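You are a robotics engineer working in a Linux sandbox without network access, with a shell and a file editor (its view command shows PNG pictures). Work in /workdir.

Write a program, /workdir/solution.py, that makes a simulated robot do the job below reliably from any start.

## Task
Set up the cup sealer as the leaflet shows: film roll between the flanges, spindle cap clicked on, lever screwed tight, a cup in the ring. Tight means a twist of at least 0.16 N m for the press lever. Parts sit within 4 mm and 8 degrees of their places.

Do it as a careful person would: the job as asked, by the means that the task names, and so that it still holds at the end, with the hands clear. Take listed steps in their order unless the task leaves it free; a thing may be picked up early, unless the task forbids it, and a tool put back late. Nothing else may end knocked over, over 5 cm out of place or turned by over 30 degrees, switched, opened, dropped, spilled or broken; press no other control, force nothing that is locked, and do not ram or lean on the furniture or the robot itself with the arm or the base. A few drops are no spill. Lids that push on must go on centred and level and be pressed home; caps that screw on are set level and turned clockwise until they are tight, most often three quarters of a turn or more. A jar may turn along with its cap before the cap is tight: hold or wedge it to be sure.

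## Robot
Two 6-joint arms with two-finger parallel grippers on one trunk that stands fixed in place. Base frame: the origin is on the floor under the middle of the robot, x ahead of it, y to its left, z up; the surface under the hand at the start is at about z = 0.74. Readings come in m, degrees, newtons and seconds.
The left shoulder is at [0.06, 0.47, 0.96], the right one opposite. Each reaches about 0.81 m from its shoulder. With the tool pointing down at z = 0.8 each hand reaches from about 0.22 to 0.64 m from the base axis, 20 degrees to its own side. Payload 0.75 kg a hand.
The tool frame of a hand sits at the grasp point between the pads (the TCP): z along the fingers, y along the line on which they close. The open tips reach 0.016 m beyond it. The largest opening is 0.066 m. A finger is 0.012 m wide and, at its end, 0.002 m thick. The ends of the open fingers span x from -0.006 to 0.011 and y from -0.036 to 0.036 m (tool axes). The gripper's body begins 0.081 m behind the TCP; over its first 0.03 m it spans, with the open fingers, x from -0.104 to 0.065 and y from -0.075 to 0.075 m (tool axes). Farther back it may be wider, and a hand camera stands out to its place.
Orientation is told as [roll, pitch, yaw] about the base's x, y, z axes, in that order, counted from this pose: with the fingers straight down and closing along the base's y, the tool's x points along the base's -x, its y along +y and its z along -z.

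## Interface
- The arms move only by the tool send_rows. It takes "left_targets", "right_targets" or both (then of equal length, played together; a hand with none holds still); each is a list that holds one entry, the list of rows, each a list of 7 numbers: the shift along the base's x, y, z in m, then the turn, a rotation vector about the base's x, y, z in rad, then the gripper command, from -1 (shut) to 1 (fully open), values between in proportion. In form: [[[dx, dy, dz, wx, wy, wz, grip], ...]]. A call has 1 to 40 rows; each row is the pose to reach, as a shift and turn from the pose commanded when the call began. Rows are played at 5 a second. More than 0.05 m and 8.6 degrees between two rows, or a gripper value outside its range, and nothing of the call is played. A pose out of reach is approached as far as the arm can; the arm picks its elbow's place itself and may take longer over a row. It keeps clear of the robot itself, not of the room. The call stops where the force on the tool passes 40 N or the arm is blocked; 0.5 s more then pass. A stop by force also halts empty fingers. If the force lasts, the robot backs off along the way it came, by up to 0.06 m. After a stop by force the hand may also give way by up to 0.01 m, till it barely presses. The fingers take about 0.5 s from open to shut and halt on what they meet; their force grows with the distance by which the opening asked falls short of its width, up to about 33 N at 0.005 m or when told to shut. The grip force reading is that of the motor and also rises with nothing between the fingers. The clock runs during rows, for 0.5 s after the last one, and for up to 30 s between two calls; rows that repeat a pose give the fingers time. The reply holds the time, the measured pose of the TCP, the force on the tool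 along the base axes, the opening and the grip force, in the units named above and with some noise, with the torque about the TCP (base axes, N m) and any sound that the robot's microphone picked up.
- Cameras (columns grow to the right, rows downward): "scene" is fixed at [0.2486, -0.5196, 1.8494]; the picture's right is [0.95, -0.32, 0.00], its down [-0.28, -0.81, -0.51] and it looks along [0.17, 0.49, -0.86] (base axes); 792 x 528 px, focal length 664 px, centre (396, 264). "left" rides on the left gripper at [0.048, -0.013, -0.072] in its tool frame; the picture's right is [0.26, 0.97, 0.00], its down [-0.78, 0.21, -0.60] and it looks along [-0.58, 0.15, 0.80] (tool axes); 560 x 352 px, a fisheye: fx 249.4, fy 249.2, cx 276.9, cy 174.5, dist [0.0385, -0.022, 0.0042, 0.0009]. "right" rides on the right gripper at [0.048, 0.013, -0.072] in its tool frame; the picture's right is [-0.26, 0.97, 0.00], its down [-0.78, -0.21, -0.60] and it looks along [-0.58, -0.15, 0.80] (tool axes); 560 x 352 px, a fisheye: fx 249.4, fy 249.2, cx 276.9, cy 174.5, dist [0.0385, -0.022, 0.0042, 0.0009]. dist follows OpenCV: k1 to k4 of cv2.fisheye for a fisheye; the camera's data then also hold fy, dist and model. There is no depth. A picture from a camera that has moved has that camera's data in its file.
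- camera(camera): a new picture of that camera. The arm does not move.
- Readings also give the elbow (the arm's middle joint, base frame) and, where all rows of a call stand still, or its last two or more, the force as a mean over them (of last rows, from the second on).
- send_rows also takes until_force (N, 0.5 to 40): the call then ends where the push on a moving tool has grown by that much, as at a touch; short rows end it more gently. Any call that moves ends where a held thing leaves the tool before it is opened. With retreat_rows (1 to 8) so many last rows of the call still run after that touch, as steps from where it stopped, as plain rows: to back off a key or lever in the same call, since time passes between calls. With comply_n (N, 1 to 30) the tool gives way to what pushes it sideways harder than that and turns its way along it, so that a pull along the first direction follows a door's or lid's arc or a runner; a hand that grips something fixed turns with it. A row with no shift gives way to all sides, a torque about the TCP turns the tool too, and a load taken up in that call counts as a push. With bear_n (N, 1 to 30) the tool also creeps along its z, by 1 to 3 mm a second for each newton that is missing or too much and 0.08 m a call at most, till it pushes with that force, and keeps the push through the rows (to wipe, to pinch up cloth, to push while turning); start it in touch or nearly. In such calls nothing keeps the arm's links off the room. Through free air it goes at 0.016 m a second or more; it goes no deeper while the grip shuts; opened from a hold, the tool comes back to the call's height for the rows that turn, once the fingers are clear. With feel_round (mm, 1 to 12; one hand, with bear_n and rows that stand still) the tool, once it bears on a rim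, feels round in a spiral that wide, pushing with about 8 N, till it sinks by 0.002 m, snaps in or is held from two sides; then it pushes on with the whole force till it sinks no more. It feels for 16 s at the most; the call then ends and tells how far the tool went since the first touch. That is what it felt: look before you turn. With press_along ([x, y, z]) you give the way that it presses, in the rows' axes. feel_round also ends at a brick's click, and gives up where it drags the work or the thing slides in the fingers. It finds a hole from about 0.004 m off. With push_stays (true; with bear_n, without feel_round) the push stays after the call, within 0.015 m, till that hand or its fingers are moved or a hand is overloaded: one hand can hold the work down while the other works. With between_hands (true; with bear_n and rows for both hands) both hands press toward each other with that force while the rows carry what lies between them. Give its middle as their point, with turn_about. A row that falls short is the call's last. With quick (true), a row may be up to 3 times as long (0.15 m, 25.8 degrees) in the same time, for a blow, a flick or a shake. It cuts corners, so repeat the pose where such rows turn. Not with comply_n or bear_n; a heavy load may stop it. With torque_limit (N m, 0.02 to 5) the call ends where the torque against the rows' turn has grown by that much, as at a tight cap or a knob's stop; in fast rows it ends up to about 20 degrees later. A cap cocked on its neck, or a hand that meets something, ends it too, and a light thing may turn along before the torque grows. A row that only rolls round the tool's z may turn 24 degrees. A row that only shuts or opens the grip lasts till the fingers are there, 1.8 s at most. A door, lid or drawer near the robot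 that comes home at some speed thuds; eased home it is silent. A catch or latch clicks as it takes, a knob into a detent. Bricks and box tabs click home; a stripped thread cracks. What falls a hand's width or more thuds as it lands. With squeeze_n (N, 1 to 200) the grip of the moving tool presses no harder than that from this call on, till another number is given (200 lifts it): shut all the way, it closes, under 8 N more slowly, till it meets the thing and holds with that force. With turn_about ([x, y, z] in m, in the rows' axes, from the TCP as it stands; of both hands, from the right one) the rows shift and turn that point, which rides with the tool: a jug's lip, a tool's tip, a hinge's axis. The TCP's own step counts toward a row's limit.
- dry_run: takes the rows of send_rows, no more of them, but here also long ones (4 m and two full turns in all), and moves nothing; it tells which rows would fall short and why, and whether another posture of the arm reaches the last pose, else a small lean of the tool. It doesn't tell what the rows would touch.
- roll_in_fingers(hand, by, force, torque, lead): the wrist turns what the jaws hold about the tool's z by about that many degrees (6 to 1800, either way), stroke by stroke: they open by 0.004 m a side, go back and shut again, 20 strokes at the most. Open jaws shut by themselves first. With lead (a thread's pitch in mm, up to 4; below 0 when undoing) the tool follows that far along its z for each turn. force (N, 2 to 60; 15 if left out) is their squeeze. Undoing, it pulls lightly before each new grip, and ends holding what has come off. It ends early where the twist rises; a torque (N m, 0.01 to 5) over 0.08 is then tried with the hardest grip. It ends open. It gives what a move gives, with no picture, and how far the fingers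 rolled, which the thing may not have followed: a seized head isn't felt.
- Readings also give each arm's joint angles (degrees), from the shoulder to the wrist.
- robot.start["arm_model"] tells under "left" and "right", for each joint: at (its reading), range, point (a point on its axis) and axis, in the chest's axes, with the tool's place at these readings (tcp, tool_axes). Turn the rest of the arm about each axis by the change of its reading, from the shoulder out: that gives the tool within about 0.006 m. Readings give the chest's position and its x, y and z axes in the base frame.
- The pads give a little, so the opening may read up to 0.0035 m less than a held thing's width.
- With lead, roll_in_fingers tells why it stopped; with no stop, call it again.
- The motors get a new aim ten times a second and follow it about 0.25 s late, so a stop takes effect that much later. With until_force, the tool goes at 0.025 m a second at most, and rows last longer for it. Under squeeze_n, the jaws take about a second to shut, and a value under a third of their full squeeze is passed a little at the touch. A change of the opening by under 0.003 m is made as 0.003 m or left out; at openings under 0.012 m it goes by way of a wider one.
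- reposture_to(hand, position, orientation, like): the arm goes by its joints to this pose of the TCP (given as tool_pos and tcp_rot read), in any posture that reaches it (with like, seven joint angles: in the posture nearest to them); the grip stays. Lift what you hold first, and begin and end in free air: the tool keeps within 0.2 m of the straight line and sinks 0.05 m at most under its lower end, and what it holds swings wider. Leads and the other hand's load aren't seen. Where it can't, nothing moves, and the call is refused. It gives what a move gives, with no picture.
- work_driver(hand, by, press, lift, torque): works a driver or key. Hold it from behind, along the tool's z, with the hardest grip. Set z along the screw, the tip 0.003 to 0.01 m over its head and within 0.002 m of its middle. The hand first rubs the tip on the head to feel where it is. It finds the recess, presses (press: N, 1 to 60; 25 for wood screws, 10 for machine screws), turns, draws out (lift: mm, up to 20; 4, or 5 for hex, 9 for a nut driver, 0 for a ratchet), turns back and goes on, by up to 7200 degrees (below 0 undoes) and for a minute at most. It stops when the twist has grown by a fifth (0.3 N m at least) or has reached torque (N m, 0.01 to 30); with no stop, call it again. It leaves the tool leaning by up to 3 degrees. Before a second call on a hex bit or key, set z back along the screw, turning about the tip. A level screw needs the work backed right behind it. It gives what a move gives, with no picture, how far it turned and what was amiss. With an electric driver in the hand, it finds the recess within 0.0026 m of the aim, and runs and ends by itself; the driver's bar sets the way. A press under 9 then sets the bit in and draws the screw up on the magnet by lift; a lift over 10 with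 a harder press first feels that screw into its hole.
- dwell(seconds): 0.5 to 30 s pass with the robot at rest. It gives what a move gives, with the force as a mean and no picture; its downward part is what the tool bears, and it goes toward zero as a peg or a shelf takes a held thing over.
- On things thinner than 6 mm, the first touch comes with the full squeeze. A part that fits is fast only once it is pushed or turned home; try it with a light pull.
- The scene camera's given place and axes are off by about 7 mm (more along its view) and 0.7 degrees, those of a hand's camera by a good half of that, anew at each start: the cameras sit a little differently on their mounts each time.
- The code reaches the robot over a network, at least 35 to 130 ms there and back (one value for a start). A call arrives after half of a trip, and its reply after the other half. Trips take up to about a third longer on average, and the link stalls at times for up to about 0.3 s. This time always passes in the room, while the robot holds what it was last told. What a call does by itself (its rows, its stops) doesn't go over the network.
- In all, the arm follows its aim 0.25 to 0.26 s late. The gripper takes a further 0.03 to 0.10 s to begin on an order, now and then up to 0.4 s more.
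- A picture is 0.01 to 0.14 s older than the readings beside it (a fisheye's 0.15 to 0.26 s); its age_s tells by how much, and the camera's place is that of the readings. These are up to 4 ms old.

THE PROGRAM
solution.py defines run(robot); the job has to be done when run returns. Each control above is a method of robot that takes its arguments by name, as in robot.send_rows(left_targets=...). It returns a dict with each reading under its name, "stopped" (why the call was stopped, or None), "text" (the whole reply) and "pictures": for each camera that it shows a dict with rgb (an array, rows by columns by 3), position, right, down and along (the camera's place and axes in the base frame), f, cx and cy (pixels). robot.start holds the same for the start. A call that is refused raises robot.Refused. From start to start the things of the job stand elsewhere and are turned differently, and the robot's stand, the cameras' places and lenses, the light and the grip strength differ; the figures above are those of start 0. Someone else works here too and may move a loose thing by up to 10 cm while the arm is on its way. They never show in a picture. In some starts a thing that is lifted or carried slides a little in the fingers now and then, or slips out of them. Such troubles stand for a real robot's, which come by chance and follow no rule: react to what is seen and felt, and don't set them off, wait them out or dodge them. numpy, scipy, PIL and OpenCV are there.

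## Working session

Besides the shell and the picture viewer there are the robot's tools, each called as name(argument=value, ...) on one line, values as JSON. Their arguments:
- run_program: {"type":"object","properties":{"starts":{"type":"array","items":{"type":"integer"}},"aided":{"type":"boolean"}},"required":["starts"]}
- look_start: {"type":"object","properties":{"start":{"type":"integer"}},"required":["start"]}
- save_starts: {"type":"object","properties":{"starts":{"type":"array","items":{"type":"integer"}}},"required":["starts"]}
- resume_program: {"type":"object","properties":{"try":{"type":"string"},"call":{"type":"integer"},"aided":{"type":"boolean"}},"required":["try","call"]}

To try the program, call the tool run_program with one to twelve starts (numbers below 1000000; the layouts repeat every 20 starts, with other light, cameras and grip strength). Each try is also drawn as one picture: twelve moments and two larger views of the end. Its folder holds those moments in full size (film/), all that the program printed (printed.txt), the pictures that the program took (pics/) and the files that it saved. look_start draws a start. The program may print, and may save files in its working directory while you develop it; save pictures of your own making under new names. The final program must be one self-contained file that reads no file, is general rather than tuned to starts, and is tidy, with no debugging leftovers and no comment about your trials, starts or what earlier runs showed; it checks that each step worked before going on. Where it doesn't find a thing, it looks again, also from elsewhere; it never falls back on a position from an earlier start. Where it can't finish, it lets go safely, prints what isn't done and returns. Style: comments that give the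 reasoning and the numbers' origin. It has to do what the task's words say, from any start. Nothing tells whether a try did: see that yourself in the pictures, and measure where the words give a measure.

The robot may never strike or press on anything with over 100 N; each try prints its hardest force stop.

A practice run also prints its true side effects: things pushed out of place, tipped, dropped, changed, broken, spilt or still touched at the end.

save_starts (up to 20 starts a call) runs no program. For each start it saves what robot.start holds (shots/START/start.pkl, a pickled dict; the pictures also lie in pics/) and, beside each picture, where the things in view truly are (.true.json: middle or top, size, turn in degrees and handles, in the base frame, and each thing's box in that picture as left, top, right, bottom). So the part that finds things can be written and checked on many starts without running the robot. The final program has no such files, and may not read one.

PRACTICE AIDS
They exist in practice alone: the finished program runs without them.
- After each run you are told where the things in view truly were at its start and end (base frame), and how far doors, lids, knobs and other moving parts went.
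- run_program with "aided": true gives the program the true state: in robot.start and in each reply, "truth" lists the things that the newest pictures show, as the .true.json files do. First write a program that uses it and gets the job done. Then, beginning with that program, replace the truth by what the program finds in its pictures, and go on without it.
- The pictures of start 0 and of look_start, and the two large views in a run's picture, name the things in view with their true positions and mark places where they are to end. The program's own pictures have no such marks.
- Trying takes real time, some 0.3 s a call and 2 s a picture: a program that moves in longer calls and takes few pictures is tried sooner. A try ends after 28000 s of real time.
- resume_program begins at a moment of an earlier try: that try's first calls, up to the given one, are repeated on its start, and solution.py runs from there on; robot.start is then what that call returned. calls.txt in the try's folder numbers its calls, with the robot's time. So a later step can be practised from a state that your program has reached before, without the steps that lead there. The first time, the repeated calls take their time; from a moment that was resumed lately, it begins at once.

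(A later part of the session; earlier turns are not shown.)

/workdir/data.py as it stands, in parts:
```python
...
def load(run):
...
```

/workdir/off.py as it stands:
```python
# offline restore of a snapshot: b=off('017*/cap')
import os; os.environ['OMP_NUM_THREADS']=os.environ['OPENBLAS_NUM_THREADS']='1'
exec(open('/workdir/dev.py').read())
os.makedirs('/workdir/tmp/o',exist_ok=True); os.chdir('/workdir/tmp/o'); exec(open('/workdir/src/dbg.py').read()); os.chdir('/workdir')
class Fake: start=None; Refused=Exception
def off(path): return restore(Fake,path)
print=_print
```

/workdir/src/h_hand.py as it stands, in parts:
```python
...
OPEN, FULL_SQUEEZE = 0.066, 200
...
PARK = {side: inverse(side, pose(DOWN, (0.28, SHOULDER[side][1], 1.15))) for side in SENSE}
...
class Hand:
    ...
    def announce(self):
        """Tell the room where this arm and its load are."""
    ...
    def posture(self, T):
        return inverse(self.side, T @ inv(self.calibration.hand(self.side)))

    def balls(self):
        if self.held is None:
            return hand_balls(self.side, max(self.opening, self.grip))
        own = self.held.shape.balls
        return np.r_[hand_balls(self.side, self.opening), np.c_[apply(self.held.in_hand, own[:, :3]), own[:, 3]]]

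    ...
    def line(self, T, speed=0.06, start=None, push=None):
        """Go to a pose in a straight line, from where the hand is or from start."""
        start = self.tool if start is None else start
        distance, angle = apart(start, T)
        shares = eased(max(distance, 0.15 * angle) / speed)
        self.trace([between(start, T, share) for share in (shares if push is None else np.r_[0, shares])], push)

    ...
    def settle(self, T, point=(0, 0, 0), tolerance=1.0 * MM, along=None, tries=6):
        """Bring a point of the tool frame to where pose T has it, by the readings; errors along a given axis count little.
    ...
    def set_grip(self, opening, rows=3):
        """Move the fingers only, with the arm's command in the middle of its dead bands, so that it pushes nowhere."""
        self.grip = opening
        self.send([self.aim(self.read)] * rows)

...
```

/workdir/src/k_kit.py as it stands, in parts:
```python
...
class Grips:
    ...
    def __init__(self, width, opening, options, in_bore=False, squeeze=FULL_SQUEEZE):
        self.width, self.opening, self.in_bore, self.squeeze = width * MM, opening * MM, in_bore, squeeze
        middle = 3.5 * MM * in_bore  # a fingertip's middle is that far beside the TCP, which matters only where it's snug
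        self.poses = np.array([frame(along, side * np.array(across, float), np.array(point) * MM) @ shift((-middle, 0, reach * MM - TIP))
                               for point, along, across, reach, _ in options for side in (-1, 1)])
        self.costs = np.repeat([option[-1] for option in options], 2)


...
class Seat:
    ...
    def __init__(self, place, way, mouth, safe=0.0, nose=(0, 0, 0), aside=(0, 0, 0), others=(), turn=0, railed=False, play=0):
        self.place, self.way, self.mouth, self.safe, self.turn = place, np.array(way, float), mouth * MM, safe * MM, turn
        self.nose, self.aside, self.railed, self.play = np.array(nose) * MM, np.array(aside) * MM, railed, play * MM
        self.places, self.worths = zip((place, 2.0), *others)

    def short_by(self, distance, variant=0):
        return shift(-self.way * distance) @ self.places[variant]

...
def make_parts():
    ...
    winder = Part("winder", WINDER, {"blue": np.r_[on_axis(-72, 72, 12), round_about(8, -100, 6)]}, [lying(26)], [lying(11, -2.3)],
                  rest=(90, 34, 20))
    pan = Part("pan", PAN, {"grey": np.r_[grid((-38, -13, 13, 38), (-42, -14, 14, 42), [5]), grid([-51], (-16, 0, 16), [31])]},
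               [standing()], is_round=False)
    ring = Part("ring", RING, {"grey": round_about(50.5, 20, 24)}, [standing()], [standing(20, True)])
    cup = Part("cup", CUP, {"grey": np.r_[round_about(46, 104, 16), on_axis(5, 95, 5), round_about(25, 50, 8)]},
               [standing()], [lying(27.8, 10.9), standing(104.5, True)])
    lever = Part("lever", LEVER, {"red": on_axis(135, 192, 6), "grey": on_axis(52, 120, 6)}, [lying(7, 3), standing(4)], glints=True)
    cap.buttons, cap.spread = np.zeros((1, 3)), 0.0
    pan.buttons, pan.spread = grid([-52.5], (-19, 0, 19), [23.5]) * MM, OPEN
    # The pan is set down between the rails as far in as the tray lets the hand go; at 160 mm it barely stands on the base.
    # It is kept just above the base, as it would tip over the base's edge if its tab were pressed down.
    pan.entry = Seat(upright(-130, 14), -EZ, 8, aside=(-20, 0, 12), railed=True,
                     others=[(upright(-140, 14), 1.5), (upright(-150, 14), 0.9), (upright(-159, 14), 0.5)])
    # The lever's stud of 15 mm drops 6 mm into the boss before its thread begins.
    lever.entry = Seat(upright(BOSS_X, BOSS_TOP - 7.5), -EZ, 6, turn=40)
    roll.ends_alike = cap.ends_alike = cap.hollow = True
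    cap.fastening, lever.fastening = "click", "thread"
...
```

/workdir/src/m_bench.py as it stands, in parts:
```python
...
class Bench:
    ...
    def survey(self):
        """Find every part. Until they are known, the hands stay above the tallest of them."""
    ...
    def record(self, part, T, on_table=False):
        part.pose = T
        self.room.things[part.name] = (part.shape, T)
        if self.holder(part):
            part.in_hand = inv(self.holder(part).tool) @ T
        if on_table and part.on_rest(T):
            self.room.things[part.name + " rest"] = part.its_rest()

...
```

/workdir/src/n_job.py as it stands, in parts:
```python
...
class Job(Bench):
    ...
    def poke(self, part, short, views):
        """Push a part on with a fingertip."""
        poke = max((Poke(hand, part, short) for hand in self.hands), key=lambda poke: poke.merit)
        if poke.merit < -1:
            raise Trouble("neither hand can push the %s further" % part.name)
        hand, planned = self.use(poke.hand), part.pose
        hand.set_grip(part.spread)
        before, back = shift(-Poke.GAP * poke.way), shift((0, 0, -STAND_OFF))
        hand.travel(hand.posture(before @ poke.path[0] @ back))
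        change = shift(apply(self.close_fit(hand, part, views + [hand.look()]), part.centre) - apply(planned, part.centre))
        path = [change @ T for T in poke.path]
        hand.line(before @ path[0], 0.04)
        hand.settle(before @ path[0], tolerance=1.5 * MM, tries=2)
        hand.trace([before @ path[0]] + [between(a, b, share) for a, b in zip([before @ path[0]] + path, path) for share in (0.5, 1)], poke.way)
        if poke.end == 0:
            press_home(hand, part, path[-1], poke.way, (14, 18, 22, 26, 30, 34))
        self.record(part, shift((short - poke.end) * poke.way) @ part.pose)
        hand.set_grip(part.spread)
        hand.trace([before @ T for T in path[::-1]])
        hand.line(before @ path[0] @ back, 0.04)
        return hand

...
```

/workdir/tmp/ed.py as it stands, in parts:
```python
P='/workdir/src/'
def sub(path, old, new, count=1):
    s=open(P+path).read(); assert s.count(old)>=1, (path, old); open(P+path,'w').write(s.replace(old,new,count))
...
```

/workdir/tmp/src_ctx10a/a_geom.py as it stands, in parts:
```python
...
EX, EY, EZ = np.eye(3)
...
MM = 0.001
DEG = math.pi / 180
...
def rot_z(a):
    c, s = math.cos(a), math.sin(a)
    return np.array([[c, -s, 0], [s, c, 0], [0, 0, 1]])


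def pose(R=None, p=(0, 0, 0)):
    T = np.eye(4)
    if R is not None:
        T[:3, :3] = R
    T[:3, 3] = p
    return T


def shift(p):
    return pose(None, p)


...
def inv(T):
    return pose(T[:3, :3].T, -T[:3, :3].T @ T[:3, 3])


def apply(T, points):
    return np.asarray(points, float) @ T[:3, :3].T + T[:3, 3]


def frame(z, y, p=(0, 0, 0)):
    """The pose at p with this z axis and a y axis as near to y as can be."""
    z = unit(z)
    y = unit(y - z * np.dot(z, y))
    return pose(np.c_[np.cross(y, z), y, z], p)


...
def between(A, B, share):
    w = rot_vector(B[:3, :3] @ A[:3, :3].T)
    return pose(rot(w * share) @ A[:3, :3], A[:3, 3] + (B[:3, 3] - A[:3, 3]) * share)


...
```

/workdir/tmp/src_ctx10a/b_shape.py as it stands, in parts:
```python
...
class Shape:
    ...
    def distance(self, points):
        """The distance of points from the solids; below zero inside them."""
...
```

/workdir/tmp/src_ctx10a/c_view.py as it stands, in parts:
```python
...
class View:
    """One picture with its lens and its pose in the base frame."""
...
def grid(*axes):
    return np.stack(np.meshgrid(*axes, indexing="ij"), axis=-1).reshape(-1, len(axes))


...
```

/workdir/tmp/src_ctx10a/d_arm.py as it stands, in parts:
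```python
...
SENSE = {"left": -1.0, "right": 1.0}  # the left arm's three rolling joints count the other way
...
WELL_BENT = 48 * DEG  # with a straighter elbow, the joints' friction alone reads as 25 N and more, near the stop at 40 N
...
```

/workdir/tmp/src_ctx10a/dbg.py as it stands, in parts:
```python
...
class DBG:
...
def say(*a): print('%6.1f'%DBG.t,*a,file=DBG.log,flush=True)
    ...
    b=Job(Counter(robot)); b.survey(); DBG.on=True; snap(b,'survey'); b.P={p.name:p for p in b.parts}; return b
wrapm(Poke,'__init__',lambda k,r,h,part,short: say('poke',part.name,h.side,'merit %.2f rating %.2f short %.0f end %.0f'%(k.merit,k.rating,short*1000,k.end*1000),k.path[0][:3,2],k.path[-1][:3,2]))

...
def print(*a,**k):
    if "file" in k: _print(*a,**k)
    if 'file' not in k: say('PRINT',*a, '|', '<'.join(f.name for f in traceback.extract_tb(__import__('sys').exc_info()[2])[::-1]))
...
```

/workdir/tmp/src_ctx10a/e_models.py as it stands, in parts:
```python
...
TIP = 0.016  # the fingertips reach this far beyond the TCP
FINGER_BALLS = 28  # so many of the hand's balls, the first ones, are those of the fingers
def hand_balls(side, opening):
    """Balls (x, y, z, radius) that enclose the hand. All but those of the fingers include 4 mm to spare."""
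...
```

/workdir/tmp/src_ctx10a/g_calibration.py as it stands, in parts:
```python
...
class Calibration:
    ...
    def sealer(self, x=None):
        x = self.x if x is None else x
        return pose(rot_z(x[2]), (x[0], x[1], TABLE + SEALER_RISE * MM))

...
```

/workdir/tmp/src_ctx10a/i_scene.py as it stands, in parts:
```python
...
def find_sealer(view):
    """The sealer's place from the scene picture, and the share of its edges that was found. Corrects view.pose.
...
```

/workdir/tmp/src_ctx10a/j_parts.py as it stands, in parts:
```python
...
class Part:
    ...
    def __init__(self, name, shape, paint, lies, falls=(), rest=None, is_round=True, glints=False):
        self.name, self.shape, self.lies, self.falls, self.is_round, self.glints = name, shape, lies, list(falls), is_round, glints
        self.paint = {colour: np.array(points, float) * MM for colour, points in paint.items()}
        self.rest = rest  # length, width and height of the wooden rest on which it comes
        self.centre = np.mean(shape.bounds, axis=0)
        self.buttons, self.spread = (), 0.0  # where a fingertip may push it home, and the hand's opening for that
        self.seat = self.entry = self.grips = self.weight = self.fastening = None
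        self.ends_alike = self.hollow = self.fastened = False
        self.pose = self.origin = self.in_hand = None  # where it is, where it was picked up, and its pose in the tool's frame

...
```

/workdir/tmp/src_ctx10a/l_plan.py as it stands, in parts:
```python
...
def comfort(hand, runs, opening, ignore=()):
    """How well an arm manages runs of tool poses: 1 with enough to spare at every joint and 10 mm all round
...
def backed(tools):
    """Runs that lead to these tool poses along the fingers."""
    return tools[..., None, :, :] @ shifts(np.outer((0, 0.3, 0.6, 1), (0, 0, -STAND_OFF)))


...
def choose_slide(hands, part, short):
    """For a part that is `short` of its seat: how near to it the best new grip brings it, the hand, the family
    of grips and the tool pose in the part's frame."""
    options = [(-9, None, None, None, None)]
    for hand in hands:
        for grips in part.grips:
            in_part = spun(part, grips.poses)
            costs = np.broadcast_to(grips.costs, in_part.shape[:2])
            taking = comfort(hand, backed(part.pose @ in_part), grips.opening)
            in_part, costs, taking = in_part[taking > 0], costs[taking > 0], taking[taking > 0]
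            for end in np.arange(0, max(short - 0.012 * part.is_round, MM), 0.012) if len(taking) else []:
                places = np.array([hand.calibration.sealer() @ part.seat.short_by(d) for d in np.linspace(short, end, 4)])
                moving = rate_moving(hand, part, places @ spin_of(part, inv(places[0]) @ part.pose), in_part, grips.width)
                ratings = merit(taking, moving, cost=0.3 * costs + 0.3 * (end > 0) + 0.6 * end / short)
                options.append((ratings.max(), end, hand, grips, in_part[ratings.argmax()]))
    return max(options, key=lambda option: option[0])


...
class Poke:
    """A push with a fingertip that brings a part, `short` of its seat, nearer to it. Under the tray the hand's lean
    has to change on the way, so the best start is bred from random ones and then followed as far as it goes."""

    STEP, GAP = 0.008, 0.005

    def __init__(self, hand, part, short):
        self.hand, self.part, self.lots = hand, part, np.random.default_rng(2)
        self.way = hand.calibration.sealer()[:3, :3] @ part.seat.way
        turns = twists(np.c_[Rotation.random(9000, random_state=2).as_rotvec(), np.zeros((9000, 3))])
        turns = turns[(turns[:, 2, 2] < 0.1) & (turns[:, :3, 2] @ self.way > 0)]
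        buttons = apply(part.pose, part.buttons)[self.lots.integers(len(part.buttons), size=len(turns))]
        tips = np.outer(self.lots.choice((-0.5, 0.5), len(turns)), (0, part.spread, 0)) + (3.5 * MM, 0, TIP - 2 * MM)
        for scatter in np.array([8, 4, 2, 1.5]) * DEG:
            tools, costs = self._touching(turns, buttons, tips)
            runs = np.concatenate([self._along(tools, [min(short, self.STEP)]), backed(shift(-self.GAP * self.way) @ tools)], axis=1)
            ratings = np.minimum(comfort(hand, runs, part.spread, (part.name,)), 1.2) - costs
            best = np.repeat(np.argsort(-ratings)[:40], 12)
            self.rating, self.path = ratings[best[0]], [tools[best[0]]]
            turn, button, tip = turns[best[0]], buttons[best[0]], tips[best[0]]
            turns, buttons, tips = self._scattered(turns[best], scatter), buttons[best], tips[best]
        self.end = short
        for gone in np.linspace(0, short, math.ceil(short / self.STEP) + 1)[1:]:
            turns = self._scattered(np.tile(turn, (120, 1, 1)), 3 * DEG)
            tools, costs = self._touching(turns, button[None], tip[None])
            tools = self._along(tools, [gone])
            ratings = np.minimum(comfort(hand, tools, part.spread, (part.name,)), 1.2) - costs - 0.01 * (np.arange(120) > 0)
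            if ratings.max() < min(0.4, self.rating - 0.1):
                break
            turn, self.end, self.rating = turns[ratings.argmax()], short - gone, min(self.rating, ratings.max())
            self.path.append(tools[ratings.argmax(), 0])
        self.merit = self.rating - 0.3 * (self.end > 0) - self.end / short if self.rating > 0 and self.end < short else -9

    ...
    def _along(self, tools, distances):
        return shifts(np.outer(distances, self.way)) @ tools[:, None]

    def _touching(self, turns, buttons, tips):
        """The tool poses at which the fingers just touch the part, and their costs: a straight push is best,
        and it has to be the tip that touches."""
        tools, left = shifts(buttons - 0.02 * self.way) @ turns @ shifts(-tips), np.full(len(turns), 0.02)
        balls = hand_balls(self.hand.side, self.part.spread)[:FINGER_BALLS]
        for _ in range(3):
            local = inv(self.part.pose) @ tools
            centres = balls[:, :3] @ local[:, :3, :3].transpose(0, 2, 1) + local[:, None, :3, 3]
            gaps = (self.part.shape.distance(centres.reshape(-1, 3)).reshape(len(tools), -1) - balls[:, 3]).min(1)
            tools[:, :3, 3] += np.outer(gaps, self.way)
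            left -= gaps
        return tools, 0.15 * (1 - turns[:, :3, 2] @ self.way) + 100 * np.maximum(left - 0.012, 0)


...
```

```bash
cd /workdir && grep -h "poke pan\|MEASURE pan" runs/040_start4[23579]/log.txt runs/040_start5*/log.txt | cut -c1-120; sed -n 1,49p src/e_models.py; sed -n 56,146p src/e_models.py
```

```text
 885.2 MEASURE pan short 10.3 aside 1.0 tilt 1.5
 885.2 poke pan right merit 1.07 rating 1.07 short 10 end 0 [ 0.1  0.9 -0.3] [ 0.2  0.9 -0.3]
 885.2 poke pan left merit 1.10 rating 1.10 short 10 end 0 [ 0.5 -0.1 -0.9] [ 0.7 -0.1 -0.7]
 921.8 MEASURE pan short -0.5 aside 1.5 tilt 2.5
 876.1 MEASURE pan short 47.3 aside 0.8 tilt 1.1
 876.1 poke pan right merit 1.12 rating 1.12 short 47 end 0 [ 0.5  0.3 -0.8] [ 0.8  0.3 -0.6]
 876.1 poke pan left merit 1.12 rating 1.12 short 47 end 0 [ 0.5  0.2 -0.9] [ 0.8  0.1 -0.6]
 922.1 MEASURE pan short -0.4 aside 1.9 tilt 0.2
 990.4 MEASURE pan short 41.1 aside 0.4 tilt 1.2
 990.4 poke pan right merit 1.10 rating 1.10 short 41 end 0 [ 0.3  0.3 -0.9] [ 0.8  0.2 -0.6]
 990.4 poke pan left merit 1.10 rating 1.10 short 41 end 0 [ 0.4  0.1 -0.9] [ 0.8  0.  -0.6]
1031.0 MEASURE pan short 0.7 aside 0.4 tilt 2.1
 924.0 MEASURE pan short 15.7 aside 1.2 tilt 1.1
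 924.0 poke pan right merit 1.12 rating 1.12 short 16 end 0 [ 0.4 -0.1 -0.9] [ 0.7 -0.1 -0.7]
 924.0 poke pan left merit 1.12 rating 1.12 short 16 end 0 [ 0.5 -0.1 -0.9] [ 0.7 -0.1 -0.7]
 961.7 MEASURE pan short 0.3 aside 0.7 tilt 0.9
 921.9 MEASURE pan short 23.2 aside 0.3 tilt 1.1
 921.9 poke pan right merit 1.09 rating 1.09 short 23 end 0 [ 0.4  0.4 -0.8] [ 0.6  0.4 -0.7]
 921.9 poke pan left merit 1.11 rating 1.11 short 23 end 0 [ 0.4 -0.1 -0.9] [ 0.7 -0.  -0.7]
 960.8 MEASURE pan short -0.2 aside 0.5 tilt 1.7
1021.9 MEASURE pan short -0.4 aside 0.3 tilt 0.5
1014.9 MEASURE pan short 46.3 aside 1.0 tilt 0.4
1014.9 poke pan right merit 1.12 rating 1.12 short 46 end 0 [ 0.5  0.4 -0.8] [ 0.8  0.4 -0.5]
1014.9 poke pan left merit 1.12 rating 1.12 short 46 end 0 [ 0.5  0.1 -0.9] [ 0.8  0.  -0.6]
1062.6 MEASURE pan short 0.1 aside 1.4 tilt 0.5
# ---------------------------------------------------------------- the things, measured in pictures (mm)

TABLE = 0.74

# The sealer's frame: origin under the middle of its base, x to its back, y to its left.
SEALER_RISE = 1.7  # of that origin over the table
SPINDLE_X, SPINDLE_Z, SPINDLE_TIP, SPINDLE_ROOT, SPINDLE_R = 129.8, 312.6, -107.4, 79.2, 11.7
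HOLE_X, TRAY_TOP = -112.9, 135.0
BOSS_X, BOSS_TOP, BODY_TOP = 43.5, 265.1, 241.7
LOW_FORK, TOP_FORK = (-40.0, 157.4), (-4.4, 265.0)  # x and z of the floor of the slot
RAIL_FRONT, RAIL_BACK = -159.6, -62.4


def sealer_shape():
    s = Shape(4.0).box((-174, 174), (-109.5, 109.5), (0, 12.5), "base")
    front, back, inner, outer, top, face, brow = -29.6, 162.8, 79.2, 84.3, BODY_TOP, -14.3, 189.0
    s.box((face, back), (-outer, outer), (brow, top), edges=False)
    s.box((66, back), (-outer, outer), (12.5, top), edges=False)
    s.line((face, -inner, brow), (face, inner, brow), (face, inner, top), (face, -inner, top), (face, -inner, brow),
           tag="body").line((back, -outer, top), (back, outer, top), tag="body")
    for side in (-1, 1):
        ys = (side * inner, side * outer)
        s.circle((-160, side * 97.4, 13.5), 3.8, tag="base").circle((160, side * 97.4, 13.5), 3.8, tag="base")
        s.box((front, back), ys, (12.5, top), edges=False)
        s.line(*[(x, ys[1], z) for x, z in ((front, 12.5), (back, 12.5), (back, top), (front, top), (front, 12.5))],
               tag="body")
        s.line(*[(x, ys[0], z) for x, z in ((66, 12.5), (front, 12.5), (front, top), (face, top))], tag="body")
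        s.box((-104.2, front), ys, (119.9, TRAY_TOP), "guide")
        for (x, floor), foot in ((LOW_FORK, TRAY_TOP), (TOP_FORK, top)):
            s.box((x - 10.2, x + 10.2), ys, (foot, floor), "fork")
            for prong in (-1, 1):
                s.box((x + prong * 4.8, x + prong * 10.2), ys, (floor, floor + 15.2), "fork")
        s.box((RAIL_FRONT, RAIL_BACK), (side * 52.2, side * 55.2), (12.5, 17.8), "rail")
    s.box((RAIL_BACK, RAIL_BACK + 3), (-55.2, 55.2), (12.5, 17.8), "rail")
    s.box((101.2, 159.1), (inner, outer), (top, 341.3), "plate")
    s.tube((SPINDLE_TIP, SPINDLE_ROOT), SPINDLE_R, at=(SPINDLE_X, SPINDLE_Z), axis=1, tag="spindle")
    s.tube((top, BOSS_TOP), 13.5, at=(BOSS_X, 0), tag="boss").circle((BOSS_X, 0, BOSS_TOP), 5.3, tag="socket")
    s.box((-178.4, -24.6), (-78.8, 78.8), (128, TRAY_TOP), "tray", bore=(HOLE_X, 0, 51))
    return s.circle((HOLE_X, 0, TRAY_TOP), 51, tag="hole").circle((HOLE_X, 0, 128), 51, tag="hole")


SEALER = sealer_shape()

# The parts. Round ones have their axis along z; upright ones have their origin in the middle of their foot.
FLANGE = Shape(2.0).tube((0, 4), 44.2, 13.2).tube((4, 20), 18.5, 13.2, rims=(1,)).circle((0, 0, 4), 18.5)
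ROLL = Shape(2.5).tube((-65, 65), 28.8, 13)
CAP = Shape(1.5).tube((0, 26.4), 18.4).circle((0, 0, 26.4), 12.2, tag="mouth")
ROLLER = Shape(2.0).tube((-77, 77), 7.6).tube((-91, 91), 3.4)
WINDER = Shape(2.0).tube((-77, 77), 7.9).tube((-91, 91), 3.7).tube((-108.5, -90.5), 14.6)
def cup_shape():
    s = Shape(2.5, clear=True).tube((0, 102), (28.3, 45), rims=(0,), solid=False).ring((0, 2), 28.3)
    for low in range(0, 102, 17):
        outer = 28.3 + (45 - 28.3) * (low + 17) / 102
        s.ring((low, low + 17), outer, outer - 3.5)
    return s.ring((102, 104.5), 48, 44).circle((0, 0, 104), 48).circle((0, 0, 104.5), 44)


def pan_shape():
    s = Shape(2.5).box((-46, 46), (-49.5, 49.5), (0, 1.5), edges=False).box((-52.5, -50), (-24.5, 24.5), (0.5, 31.7), "tab")
    for side in (-1, 1):
        s.box((side * 46, side * 44), (-49.5, 49.5), (0, 15), edges=False)
        s.box((-46, 46), (side * 49.5, side * 47.5), (0, 15), edges=False)
        for x, y, z in ((46, 49.2, 15), (43.4, 46.5, 1.8), (46, 49.2, 0)):  # rim, floor and foot, short of the round corners
            s.line((side * x, 4 - y, z), (side * x, y - 4, z)).line((4 - x, side * y, z), (x - 4, side * y, z))
    return s


CUP, PAN = cup_shape(), pan_shape()


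# The leaflet is an A3 sheet that leans back by 30 degrees; its frame's z runs up the sheet from the middle of its foot.
LEAFLET = Shape(8.0).box((0, 0.5), (-211, 211), (0, 298))
LEAFLET_LEAN = pose(rot_y(30 * DEG))

# The table and the robot's platform with the two arms' feet, in the base frame.
FURNITURE = (Shape().box((190, 1500), (-1500, 1500), (600, TABLE / MM), edges=False)
             .box((-250, 180), (-595, 595), (790, 838), edges=False))
for _y in (-470, 470):
    FURNITURE.tube((838, 865), 105, at=(60, _y), rims=()).tube((865, 1010), 65, at=(60, _y), rims=())


TIP = 0.016  # the fingertips reach this far beyond the TCP
FINGER_BALLS = 28  # so many of the hand's balls, the first ones, are those of the fingers


def hand_balls(side, opening):
    """Balls (x, y, z, radius) that enclose the hand. All but those of the fingers include 4 mm to spare."""
    finger = np.array([(1, 1, 13, 2.5), (6, 1, 13, 2.5), (-2, 3.5, 5, 3.5), (8, 3.5, 5, 3.5), (-5, 6, -5, 4.7),
                       (9.5, 6, -5, 4.7), (-7.5, 9.5, -17, 7), (10.5, 9.5, -17, 7), (-10, 13.5, -33, 11),
                       (12, 13.5, -33, 11), (-12, 14.5, -50, 13), (18, 14.5, -50, 13), (-12, 14.5, -68, 13),
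                       (14, 14.5, -68, 13)]) + (0, opening * 500, 0, 0)
    rail = [(x, y, -90, 18) for x in (-10, 6) for y in range(-63, 64, 21)]
    motor = [(0, -12, -117, 30), (0, 12, -117, 30), (0, 0, -150, 36), (0, 0, -200, 46)]
    cameras = [(-82, -6, -112, 29), (-82, 6, -112, 29), (-48, 0, -120, 29),
               (52, 13 * SENSE[side], -80, 18), (40, 13 * SENSE[side], -97, 18)]
    return np.r_[finger, finger * (1, -1, 1, 1), rail, motor, cameras] * MM


def hand_shape(opening):
    """The hand as boxes: what it hides from the other hand's camera, and what the other arm has to keep clear of."""
    s, pad = Shape(), opening * 500
    for xs, ys, zs in (((-7, 12), (0, 6), (0, 16)), ((-14, 16), (0, 15), (-20, 0)), ((-25, 30), (2, 25), (-81, -20))):
        for side in (-1, 1):
            s.box(xs, side * (pad + np.array(ys)), zs, edges=False)
    return (s.box((-24, 20), (-77, 77), (-104, -76), edges=False).box((-107, 0), (-31, 31), (-140, -85), edges=False)
            .box((0, 66), (-28, 28), (-112, -66), edges=False).ring((-245, -100), 42))


LIMB = Shape().ring((-30, 300), 40)  # a forearm or an upper arm


def finger_shape(opening):
    """The three straight edges by which each open finger stands out in its own hand's picture."""
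    s = Shape(2.0)
    for side in (-1, 1):
        s.line(*[(x, side * (y + opening * 500), z) for x, y, z in
                 ((16.9, 20.0, -27.1), (8.5, 0.3, 16.0), (-1.3, -0.2, 14.7), (-22.5, 5.6, -45.1))])
    return s


# Two convex bodies that enclose a finger (x, distance from the pad, z): its point and its root.
FINGER_BODIES = (
    ((8.5, 0, 16), (-1.5, -0.3, 15), (8.5, 1.5, 16), (-1.5, 1.5, 15), (22, 3, -36), (19, 24, -35), (-25, 6, -52),
     (-25, 24, -52)),
    tuple((x, y, z) for x, z in ((19, -33), (28, -38), (30.5, -45), (28, -52), (25, -80), (-25, -80), (-25, -52))
          for y in (4.5, 24.5)))


def finger_mask(view, mount, opening):
    mask = np.zeros(view.usable.shape, np.uint8)
    share = np.linspace(0, 1, 7)[:, None, None, None]
    for side in (-1, 1):
        for body in FINGER_BODIES:
            corners = (np.array(body) + (0, opening * 500, 0)) * (1, side, 1) * MM
            points = apply(inv(mount), (corners[:, None] * share + corners[None] * (1 - share)).reshape(-1, 3))
            pixels = view.project(points[points[:, 2] > 0])
            cv2.fillConvexPoly(mask, cv2.convexHull(np.rint(pixels).astype(np.int32)), 1)
    return cv2.dilate(mask, np.ones((7, 7), np.uint8)) > 0
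```

```bash
cd /workdir && python3 - <<'EOF'
exec(open('/workdir/tmp/ed.py').read())
sub('l_plan.py','''            in_part, costs, taking = in_part[taking > 0], costs[taking > 0], taking[taking > 0]
''','''            in_part, costs, taking = in_part[taking > 0], 0.3 * costs[taking > 0], taking[taking > 0]
            costs += 3 * np.maximum(WELL_BENT - 6 * DEG - hand.posture(part.pose @ in_part)[:, 2], 0)
''')
sub('l_plan.py','''cost=0.3 * costs + 0.3 * (end > 0)''','''cost=costs + 0.3 * (end > 0)''')
sub('l_plan.py','''    def __init__(self, hand, part, short):
        self.hand, self.part, self.lots = hand, part, np.random.default_rng(2)''','''    def __init__(self, hand, part, short, spread):
        self.hand, self.part, self.spread, self.lots = hand, part, spread, hand.room.lots''')
sub('l_plan.py','''(0, part.spread, 0))''','''(0, spread, 0))''')
sub('l_plan.py','''            runs = np.concatenate([self._along(tools, [min(short, self.STEP)]), backed(shift(-self.GAP * self.way) @ tools)], axis=1)
            ratings = np.minimum(comfort(hand, runs, part.spread, (part.name,)), 1.2) - costs
''','''            ratings = np.minimum(comfort(hand, self._along(tools, [0, min(short, self.STEP)]), spread, (part.name,)),
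                                 comfort(hand, backed(shift(-self.GAP * self.way) @ tools), spread)).clip(max=1.2) - costs
''')
sub('l_plan.py','''comfort(hand, tools, part.spread, (part.name,))''','''comfort(hand, tools, spread, (part.name,))''')
sub('l_plan.py','''hand_balls(self.hand.side, self.part.spread)''','''hand_balls(self.hand.side, self.spread)''')
sub('l_plan.py','''STEP, GAP = 0.008, 0.005''','''STEP, GAP = 0.008, 0.007''')
sub('j_parts.py','''self.buttons, self.spread = (), 0.0  # where a fingertip may push it home, and the hand's opening for that''','''self.buttons = self.spreads = ()  # where a fingertip may push it home, and the hand's openings for that''')
sub('k_kit.py','''cap.buttons, cap.spread = np.zeros((1, 3)), 0.0''','''cap.buttons, cap.spreads = np.zeros((1, 3)), [0.0]''')
sub('k_kit.py','''pan.buttons, pan.spread = grid([-52.5], (-19, 0, 19), [23.5]) * MM, OPEN''','''pan.buttons, pan.spreads = grid([-52.5], (-19, 0, 19), [23.5]) * MM, [OPEN, 0.0]''')
sub('n_job.py','''Poke(hand, part, short) for hand in self.hands)''','''Poke(hand, part, short, spread) for hand in self.hands for spread in part.spreads)''')
sub('n_job.py','''hand.set_grip(part.spread)''','''hand.set_grip(poke.spread)''',2)
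sub('n_job.py','''        hand.line(before @ path[0], 0.04)
        hand.settle(before @ path[0], tolerance=1.5 * MM, tries=2)
''','''        for tool in (between(before @ path[0], before @ path[0] @ back, 0.5), before @ path[0]):
            hand.line(tool, 0.03)
            hand.settle(tool, tolerance=1.5 * MM, tries=2)
''')
sub('dbg.py','''lambda k,r,h,part,short: say('poke',part.name,h.side,''','''lambda k,r,h,part,short,spread: say('poke',part.name,h.side,spread,''')
EOF
cat > tmp/t_pk.py <<'EOF'
exec(open('/workdir/off.py').read())
for path in ('040_start40/pan','040_start43/pan'):
    b=off(path); part=b.P['pan']; DBG.on=False
    for h in b.hands: h.read=PARK[h.side]; h.announce()
    for short in (.035,.020,.010):
        b.record(part,b.calibration.sealer()@part.seat.short_by(short))
        for hand in b.hands:
            for spread in (OPEN,.03,0):
                t=time.time(); k=Poke(hand,part,short,spread)
                S=inv(b.calibration.sealer())
                print(path,'%.0f'%(short*1000),hand.side,spread,'merit %.2f rating %.2f end %.0f'%(k.merit,k.rating,k.end*1000),(S@k.path[-1])[:3,3]*1000,'z',k.path[-1][:3,2],'y',k.path[-1][:3,1],'%.1fs'%(time.time()-t))
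EOF
python3 tmp/t_pk.py
```

```text
040_start40/pan 35 right 0.066 merit -0.10 rating 0.60 end 14 [-185.1    5.2   63.4] z [ 0.3  0.4 -0.9] y [-0.   0.9  0.4] 1.3s
040_start40/pan 35 right 0.03 merit -0.48 rating 0.62 end 28 [-197.4  -15.3   50.8] z [ 0.2  0.  -1. ] y [0. 1. 0.] 1.2s
040_start40/pan 35 right 0 merit -0.39 rating 0.51 end 21 [-190.6  -21.9   50.9] z [ 0.2  0.2 -1. ] y [0.1 1.  0.2] 1.4s
040_start40/pan 35 left 0.066 merit -0.27 rating 0.63 end 21 [-189.7  -11.5   55.9] z [ 0.3 -0.1 -1. ] y [-0.   1.  -0.1] 1.6s
040_start40/pan 35 left 0.03 merit -0.36 rating 0.54 end 21 [-190.5  -12.8   53.2] z [ 0.2 -0.1 -1. ] y [-0.   1.  -0.1] 1.6s
040_start40/pan 35 left 0 merit -0.48 rating 0.62 end 28 [-197.5  -17.6   51.1] z [ 0.2 -0.1 -1. ] y [-0.   1.  -0.1] 1.6s
040_start40/pan 20 right 0.066 merit -0.40 rating 0.56 end 13 [-185.2    5.5   63. ] z [ 0.3  0.4 -0.9] y [-0.1  0.9  0.4] 1.1s
040_start40/pan 20 right 0.03 merit -0.52 rating 0.11 end 7 [-176.4   29.    55.1] z [ 0.3  0.3 -0.9] y [0.  1.  0.3] 0.8s
040_start40/pan 20 right 0 merit -0.84 rating 0.13 end 13 [-183.1   15.2   50.7] z [ 0.3  0.2 -0.9] y [0.1 1.  0.3] 1.0s
040_start40/pan 20 left 0.066 merit -0.57 rating 0.39 end 13 [-184.2  -28.4   58.9] z [ 0.3 -0.2 -0.9] y [ 0.   1.  -0.2] 1.4s
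040_start40/pan 20 left 0.03 merit -0.73 rating 0.24 end 13 [-185.4   -9.7   55. ] z [ 0.4 -0.2 -0.9] y [-0.3  0.9 -0.3] 1.5s
040_start40/pan 20 left 0 merit -0.87 rating 0.10 end 13 [-183.6   23.2   50.5] z [ 0.3 -0.2 -0.9] y [-0.3  0.9 -0.3] 1.3s
040_start40/pan 10 right 0.066 merit -0.68 rating 0.12 end 5 [-177.9   42.9   63.4] z [ 0.4  0.4 -0.8] y [-0.1  0.9  0.4] 1.0s
040_start40/pan 10 right 0.03 merit 0.21 rating 0.21 end 0 [-159.2  -30.5   52.1] z [ 0.2  0.9 -0.3] y [0.5 0.2 0.8] 0.8s
040_start40/pan 10 right 0 merit -9.00 rating -0.22 end 0 [-179.2  -17.7   40.5] z [ 1.   0.1 -0.2] y [-0.2  0.4 -0.9] 0.7s
040_start40/pan 10 left 0.066 merit -9.00 rating -0.10 end 0 [-173.   -44.2   62.1] z [ 0.4 -0.4 -0.8] y [ 0.1  0.9 -0.4] 1.1s
040_start40/pan 10 left 0.03 merit 0.14 rating 0.14 end 0 [-160.8   29.9   53.2] z [ 0.2 -0.9 -0.3] y [-0.4  0.2 -0.9] 1.1s
040_start40/pan 10 left 0 merit 0.02 rating 0.02 end 0 [-169.9   31.6   43.6] z [ 0.  -1.  -0.3] y [ 0.8  0.2 -0.6] 1.2s
040_start43/pan 35 right 0.066 merit 1.12 rating 1.12 end 0 [-174.3   19.4   66.2] z [ 0.7  0.4 -0.5] y [0.  0.8 0.6] 1.8s
040_start43/pan 35 right 0.03 merit 1.10 rating 1.10 end 0 [-171.7  -12.7   56. ] z [ 0.7  0.3 -0.6] y [0.2 0.8 0.6] 1.8s
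040_start43/pan 35 right 0 merit 1.10 rating 1.10 end 0 [-175.   -23.2   48.1] z [ 0.7  0.2 -0.7] y [0.2 0.9 0.5] 1.9s
040_start43/pan 35 left 0.066 merit 1.13 rating 1.13 end 0 [-166.8  -48.4   57.6] z [ 0.8  0.1 -0.6] y [-0.3  0.9 -0.3] 2.2s
040_start43/pan 35 left 0.03 merit 1.11 rating 1.11 end 0 [-171.2  -30.    53.9] z [ 0.7 -0.1 -0.7] y [-0.2  0.9 -0.3] 2.3s
040_start43/pan 35 left 0 merit 1.09 rating 1.09 end 0 [-174.8    0.5   49. ] z [ 0.7  0.  -0.7] y [-0.2  1.  -0.2] 2.2s
040_start43/pan 20 right 0.066 merit 1.12 rating 1.12 end 0 [-171.3  -52.3   49.8] z [ 0.7  0.1 -0.7] y [-0.1  1.  -0. ] 1.7s
040_start43/pan 20 right 0.03 merit 1.12 rating 1.12 end 0 [-175.7  -10.5   53.6] z [ 0.7  0.3 -0.6] y [-0.1  0.9  0.4] 1.8s
040_start43/pan 20 right 0 merit 1.12 rating 1.12 end 0 [-175.2  -23.8   47.6] z [ 0.7  0.2 -0.6] y [0.2 0.8 0.5] 1.8s
040_start43/pan 20 left 0.066 merit 1.13 rating 1.13 end 0 [-158.2  -51.6   50. ] z [ 0.7  0.4 -0.6] y [-0.5  0.9 -0.1] 2.1s
040_start43/pan 20 left 0.03 merit 1.12 rating 1.12 end 0 [-172.5  -31.9   52. ] z [ 0.8 -0.  -0.6] y [-0.2  1.  -0.2] 2.2s
040_start43/pan 20 left 0 merit 1.12 rating 1.12 end 0 [-175.   -17.3   48.6] z [ 0.7 -0.1 -0.7] y [-0.1  1.  -0.2] 2.2s
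040_start43/pan 10 right 0.066 merit 1.10 rating 1.10 end 0 [-175.7    7.5   59.7] z [ 0.6  0.3 -0.7] y [-0.1  0.9  0.3] 1.7s
040_start43/pan 10 right 0.03 merit 1.13 rating 1.13 end 0 [-173.4   -8.4   53.6] z [ 0.7  0.2 -0.7] y [0.  1.  0.3] 1.7s
040_start43/pan 10 right 0 merit 1.13 rating 1.13 end 0 [-174.1  -21.7   49.1] z [ 0.7  0.2 -0.7] y [-0.1  1.   0.2] 1.8s
040_start43/pan 10 left 0.066 merit 1.15 rating 1.15 end 0 [-156.4  -48.4   55.5] z [ 0.7  0.4 -0.6] y [-0.6  0.8 -0.2] 2.1s
040_start43/pan 10 left 0.03 merit 1.13 rating 1.13 end 0 [-173.1  -32.2   51.6] z [ 0.7 -0.1 -0.7] y [-0.1  1.  -0.2] 2.2s
040_start43/pan 10 left 0 merit 1.12 rating 1.12 end 0 [-174.4  -18.9   49.2] z [ 0.7  0.  -0.7] y [-0.1  1.  -0.1] 2.2s
```

```bash
cd /workdir && cat > tmp/lay.py <<'EOF'
import json,glob
for s in range(20):
    f=glob.glob(f'/workdir/shots/{s}/**/*scene.true.json',recursive=True)
    if not f: print(s,'none'); continue
    d=json.load(open(f[0]))
    if s==0: print(str(d)[:600])
    break
EOF
python3 tmp/lay.py; for d in runs/03[0-69]_start* runs/040_start*; do n=$(grep -c "poke pan" $d/log.txt 2>/dev/null); python3 - "$d" <<'EOF'
import sys,pickle,glob,re
d=sys.argv[1]
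try:
    st=pickle.load(open(glob.glob(d+'/survey.pkl')[0],'rb')); T=st['things']['sealer'][1]
except Exception as e: sys.exit()
L=open(d+'/log.txt').read()
m=re.findall(r'MEASURE pan short (\S+)',L); 
if T[0,3]<0.46: print(d,'x %.3f y %.3f'%tuple(T[:2,3]),m,'stops',len(re.findall('PRINT pan',L)),'done' if 'done: pan' in L else 'NOT')
EOF
done
```

```text
{'time_s': 0.0, 'things': [{'name': 'orange flange', 'centre': [0.523, -0.117, 0.788], 'size': [0.088, 0.088, 0.02], 'yaw': 100.0, 'tilt': 92, 'foot_top_z': [0.743, 0.832], 'box': [445, 329, 489, 362]}, {'name': 'orange flange', 'centre': [0.538, -0.198, 0.788], 'size': [0.088, 0.088, 0.02], 'yaw': 100.0, 'tilt': 92, 'foot_top_z': [0.743, 0.832], 'box': [465, 361, 510, 392]}, {'name': 'film roll', 'centre': [0.317, -0.122, 0.776], 'size': [0.057, 0.057, 0.13], 'yaw': 180.0, 'tilt': 90, 'foot_top_z': [0.747, 0.805], 'box': [328, 341, 381, 425]}, {'name': 'steel roller', 'centre': [0.639, 0.268,
runs/039_start1 x 0.436 y 0.050 ['34.6', '12.1', '-0.8'] stops 2 done
```

```bash
cd /workdir && ls runs | tr '\n' ' ' | cut -c1-1500; echo; python3 - <<'EOF'
import pickle,glob,re,sys
sys.path.insert(0,'/workdir')
exec(open('/workdir/off.py').read())
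for d in sorted(glob.glob('/workdir/runs/0*_start*')):
    try: st=pickle.load(open(d+'/survey.pkl','rb')); T=st['things']['sealer'][1]
    except Exception as e: continue
    L=open(d+'/log.txt').read()
    m=re.findall(r'MEASURE pan short (\S+)',L)
    if T[0,3]<0.47: print(d[-12:],'x %.3f y %.3f'%tuple(T[:2,3]),m,'stops',len(re.findall('PRINT pan',L)),'done' if 'done: pan' in L else 'NOT', re.findall(r'poke pan.*merit (\S+) rating \S+ short \S+ end 0',L))
EOF
python3 - <<'EOF'
exec(open('/workdir/dev.py').read())
for s in range(20):
    st=pickle.load(open(f'/workdir/shots/{s}/start.pkl','rb')); print(s,np.round(find_sealer(View(st['pictures']['scene']))[0],3),end='; ')
EOF
```

```text
002_start1 003_start0 004_start0 005_start0 006_start0 006_start1 007_start8 008_start0 008_start2 009_start1 009_start10 009_start3 009_start4 009_start5 009_start6 009_start7 009_start8 009_start9 010_start11 010_start12 010_start13 010_start14 010_start15 010_start16 010_start17 010_start18 010_start19 011_start0 012_start0 013_start1 014_start1 015_start1 016_start2 017_start2 018_start10 018_start4 018_start7 018_start9 019_start4 020_start4 021_start4 022_start4 023_start4 024_start4 025_start4 026_start4 027_start0 027_start1 027_start10 027_start12 027_start3 027_start5 027_start7 027_start9 028_start0 028_start1 028_start10 028_start13 028_start15 028_start17 028_start2 028_start3 029_start10 030_start0 030_start10 030_start3 030_start4 030_start5 030_start6 030_start7 030_start8 031_start7 032_start7 033_start7 034_start7 035_start3 036_start27 036_start29 036_start31 036_start32 036_start34 036_start36 036_start38 036_start39 037_start31 038_start0 039_start1 039_start3 039_start6 039_start9 040_start40 040_start42 040_start43 040_start45 040_start47 040_start49 040_start51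 040_start54 

s/027_start0 x 0.433 y 0.102 ['21.2', '22.3', '22.4', '22.4', '22.4', '22.5'] stops 7 NOT []
s/027_start1 x 0.436 y 0.050 ['14.6', '16.6', '17.2'] stops 7 NOT []
s/039_start1 x 0.436 y 0.050 ['34.6', '12.1', '-0.8'] stops 2 done ['0.77']
0 [ 0.432  0.106 -0.002]; 1 [0.466 0.095 0.016]; 2 [0.486 0.001 0.   ]; 3 [ 0.473  0.083 -0.008]; 4 [0.472 0.051 0.007]; 5 [ 0.497  0.039 -0.011]; 6 [0.488 0.094 0.005]; 7 [0.482 0.047 0.011]; 8 [ 0.48   0.005 -0.004]; 9 [ 0.469  0.108 -0.002]; 10 [0.475 0.107 0.016]; 11 [0.481 0.105 0.   ]; 12 [ 0.496  0.098 -0.005]; 13 [0.498 0.092 0.001]; 14 [0.478 0.111 0.001]; 15 [ 0.491  0.093 -0.002]; 16 [0.473 0.109 0.009]; 17 [ 0.484  0.092 -0.005]; 18 [ 0.485  0.046 -0.012]; 19 [0.484 0.117 0.008]; 
```

```bash
cd /workdir && cat > tmp/t_pk2.py <<'EOF'
exec(open('/workdir/off.py').read())
from scipy.optimize import differential_evolution
def limits(hand,T,spread,ignore=()):
    q=hand.posture(T); balls=hand_balls(hand.side,spread); out=[]
    C=apply(T,balls[:,:3])
    for name,(s,M) in hand.room.things.items():
        if name.startswith(('left','right')) or name in ignore: continue
        g=s.distance(apply(inv(M),C))-balls[:,3]
        f,bd=g[:FINGER_BALLS],g[FINGER_BALLS:]
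        if f.min()<.012: out.append('%s finger%d %.1f'%(name,f.argmin(),f.min()*1000))
        if bd.min()<.015: out.append('%s body%d %.1f'%(name,bd.argmin(),bd.min()*1000))
    return ', '.join(out)+' q '+str((q/DEG).round())
for path in ('040_start40/pan','039_start1/pan'):
    b=off(path); part=b.P['pan']; DBG.on=False
    for h in b.hands: h.read=PARK[h.side]; h.announce()
    short=.012; b.record(part,b.calibration.sealer()@part.seat.short_by(short)); S=inv(b.calibration.sealer())
    for hand in b.hands:
        sg=SENSE[hand.side]
        for spread in (OPEN,.04,0):
            k=Poke.__new__(Poke); k.hand,k.part,k.spread,k.way=hand,part,spread,b.calibration.sealer()[:3,0]
            def rate(X,detail=False):
                X=np.atleast_2d(X.T); n=len(X)
                turns=np.array([frame(np.array([math.sin(a)*math.cos(e),sg*math.cos(a)*math.cos(e),-math.sin(e)]),EZ)@pose(rot_z(r)) for a,e,r in X[:,:3]])
                buttons=apply(part.pose,np.c_[np.full(n,-52.5),X[:,3],X[:,4]]*MM)
                tips=np.outer(np.sign(X[:,5])*.5,(0,spread,0))+(3.5*MM,0,TIP-2*MM)
                tools,costs=k._touching(turns,buttons,tips)
                r=np.minimum(comfort(hand,k._along(tools,[0,short]),spread,(part.name,)),comfort(hand,backed(shift(-k.GAP*k.way)@tools),spread)).clip(max=1.2)-costs
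                return (tools,costs) if detail else -r
            res=differential_evolution(rate,[(-.3,1.3),(0,1.2),(-3.2,3.2),(-21,21),(20,28),(-1,1)],vectorized=True,updating='deferred',popsize=40,maxiter=60,seed=0,polish=False,tol=0)
            T,c=rate(res.x,True); T=T[0]
            print(path,hand.side,spread,'rating %.2f cost %.2f'%(-res.fun,c[0]),'button',res.x[3:5],'z',(T[:3,2]*100).round(),'y',(T[:3,1]*100).round())
            print('      end:',limits(hand,shift(short*k.way)@T,spread,('pan',)),'| before:',limits(hand,shift(-k.GAP*k.way)@T,spread))
EOF
python3 tmp/t_pk2.py
```

```text
040_start40/pan right 0.066 rating 0.16 cost 0.09 button [-16.7  25.9] z [ 40.  48. -78.] y [-9. 87. 48.]
      end: furniture body21 1.6, sealer finger10 -4.5, sealer body1 1.7 q [ 76.  43.  82. -41.  25. 110.] | before: furniture finger27 11.6, furniture body21 1.6, pan finger16 6.7 q [ 78.  42.  83. -43.  26. 115.]
040_start40/pan right 0.04 rating 0.45 cost 0.15 button [-20.8  25.7] z [ -1.  96. -26.] y [37. 25. 89.]
      end: furniture body0 6.7, sealer finger13 3.3, sealer body13 4.5 q [ 58.  48. 103. 138.  51. -48.] | before: furniture body0 6.7, sealer finger13 3.3, sealer body13 4.5, pan finger16 6.4 q [ 60.  47. 105. 142.  52. -51.]
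040_start40/pan right 0 rating 0.88 cost 0.19 button [-20.8  27.5] z [-24.  89. -40.] y [-97. -24.   3.]
      end: sealer body21 9.6 q [  55.   49.   95.  109.   48. -140.] | before: furniture body6 10.1, sealer body21 9.6, pan finger17 4.7 q [  57.   47.   98.  112.   48. -143.]
040_start40/pan left 0.066 rating 0.11 cost 0.09 button [-20.7  28. ] z [ 43. -36. -83.] y [  8.  93. -36.]
      end: furniture body21 1.2, sealer finger24 -4.2, sealer body6 2.0 q [ 72.  24. 118. -64.  19. 130.] | before: furniture finger13 10.3, furniture body21 1.2, pan finger0 7.0 q [ 74.  23. 119. -65.  20. 134.]
040_start40/pan left 0.04 rating 0.78 cost 0.16 button [20.1 27.7] z [ -4. -88. -47.] y [ 99.   4. -16.]
      end: sealer body20 8.6 q [  34.   34.  133.  114.   56. -156.] | before: furniture body7 12.1, sealer body20 8.6, pan finger5 6.2 q [  36.   33.  136.  118.   56. -159.]
040_start40/pan left 0 rating 0.73 cost 0.18 button [20.8 27.9] z [-23. -87. -43.] y [ 97. -19. -13.]
      end: sealer body20 8.3 q [  33.   36.  129.  100.   61. -155.] | before: furniture body7 10.3, sealer body20 8.3, pan finger2 4.6 q [  35.   35.  132.  103.   61. -158.]
039_start1/pan right 0.066 rating 0.19 cost 0.09 button [ 9.4 28. ] z [ 42.  46. -78.] y [-8. 88. 47.]
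      end: furniture body21 2.4, sealer finger10 -3.8, sealer body1 2.6 q [ 75.  40.  89. -47.  23. 116.] | before: furniture body21 2.4, pan finger14 7.0 q [ 78.  39.  90. -50.  24. 120.]
039_start1/pan right 0.04 rating 0.94 cost 0.16 button [-20.7  26.6] z [ -4.  90. -44.] y [-100.   -5.   -0.]
      end: sealer body20 10.9 q [  52.   42.  109.  123.   44. -153.] | before: furniture body6 14.9, sealer body20 10.9, pan finger1 7.0 q [  54.   41.  112.  127.   44. -156.]
039_start1/pan right 0 rating 0.89 cost 0.18 button [-20.7  27.8] z [-21.  89. -40.] y [-98. -21.   3.]
      end: sealer body21 10.2 q [  51.   44.  106.  111.   51. -148.] | before: furniture body6 10.2, sealer body21 10.4, pan finger17 4.5 q [  53.   43.  109.  115.   51. -151.]
039_start1/pan left 0.066 rating 0.08 cost 0.09 button [-4.4 27.6] z [ 42. -40. -81.] y [  9.  91. -40.]
      end: furniture body21 1.2, sealer finger24 -3.4, sealer body5 2.3 q [ 72.  28. 112. -62.  18. 128.] | before: furniture body21 1.2, pan finger0 7.0 q [ 75.  27. 113. -64.  20. 132.]
039_start1/pan left 0.04 rating 0.82 cost 0.15 button [20.6 27.2] z [ -3. -89. -45.] y [ 99.   4. -13.]
      end: sealer body19 9.3 q [  42.   37.  126.  121.   53. -155.] | before: furniture body7 13.7, sealer body19 9.3, pan finger5 6.3 q [  44.   36.  129.  125.   54. -158.]
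039_start1/pan left 0 rating -0.06 cost 0.09 button [ 4.7 28. ] z [ 43. -12. -90.] y [-41.  86. -31.]
      end: furniture body21 4.7, sealer finger26 -5.6, sealer body1 -0.2 q [ 73.  29. 107. -40.  36. 133.] | before: furniture finger13 9.2, furniture body13 -0.3, sealer body0 10.5, pan finger14 7.0 q [ 76.  29. 108. -41.  36. 136.]
```

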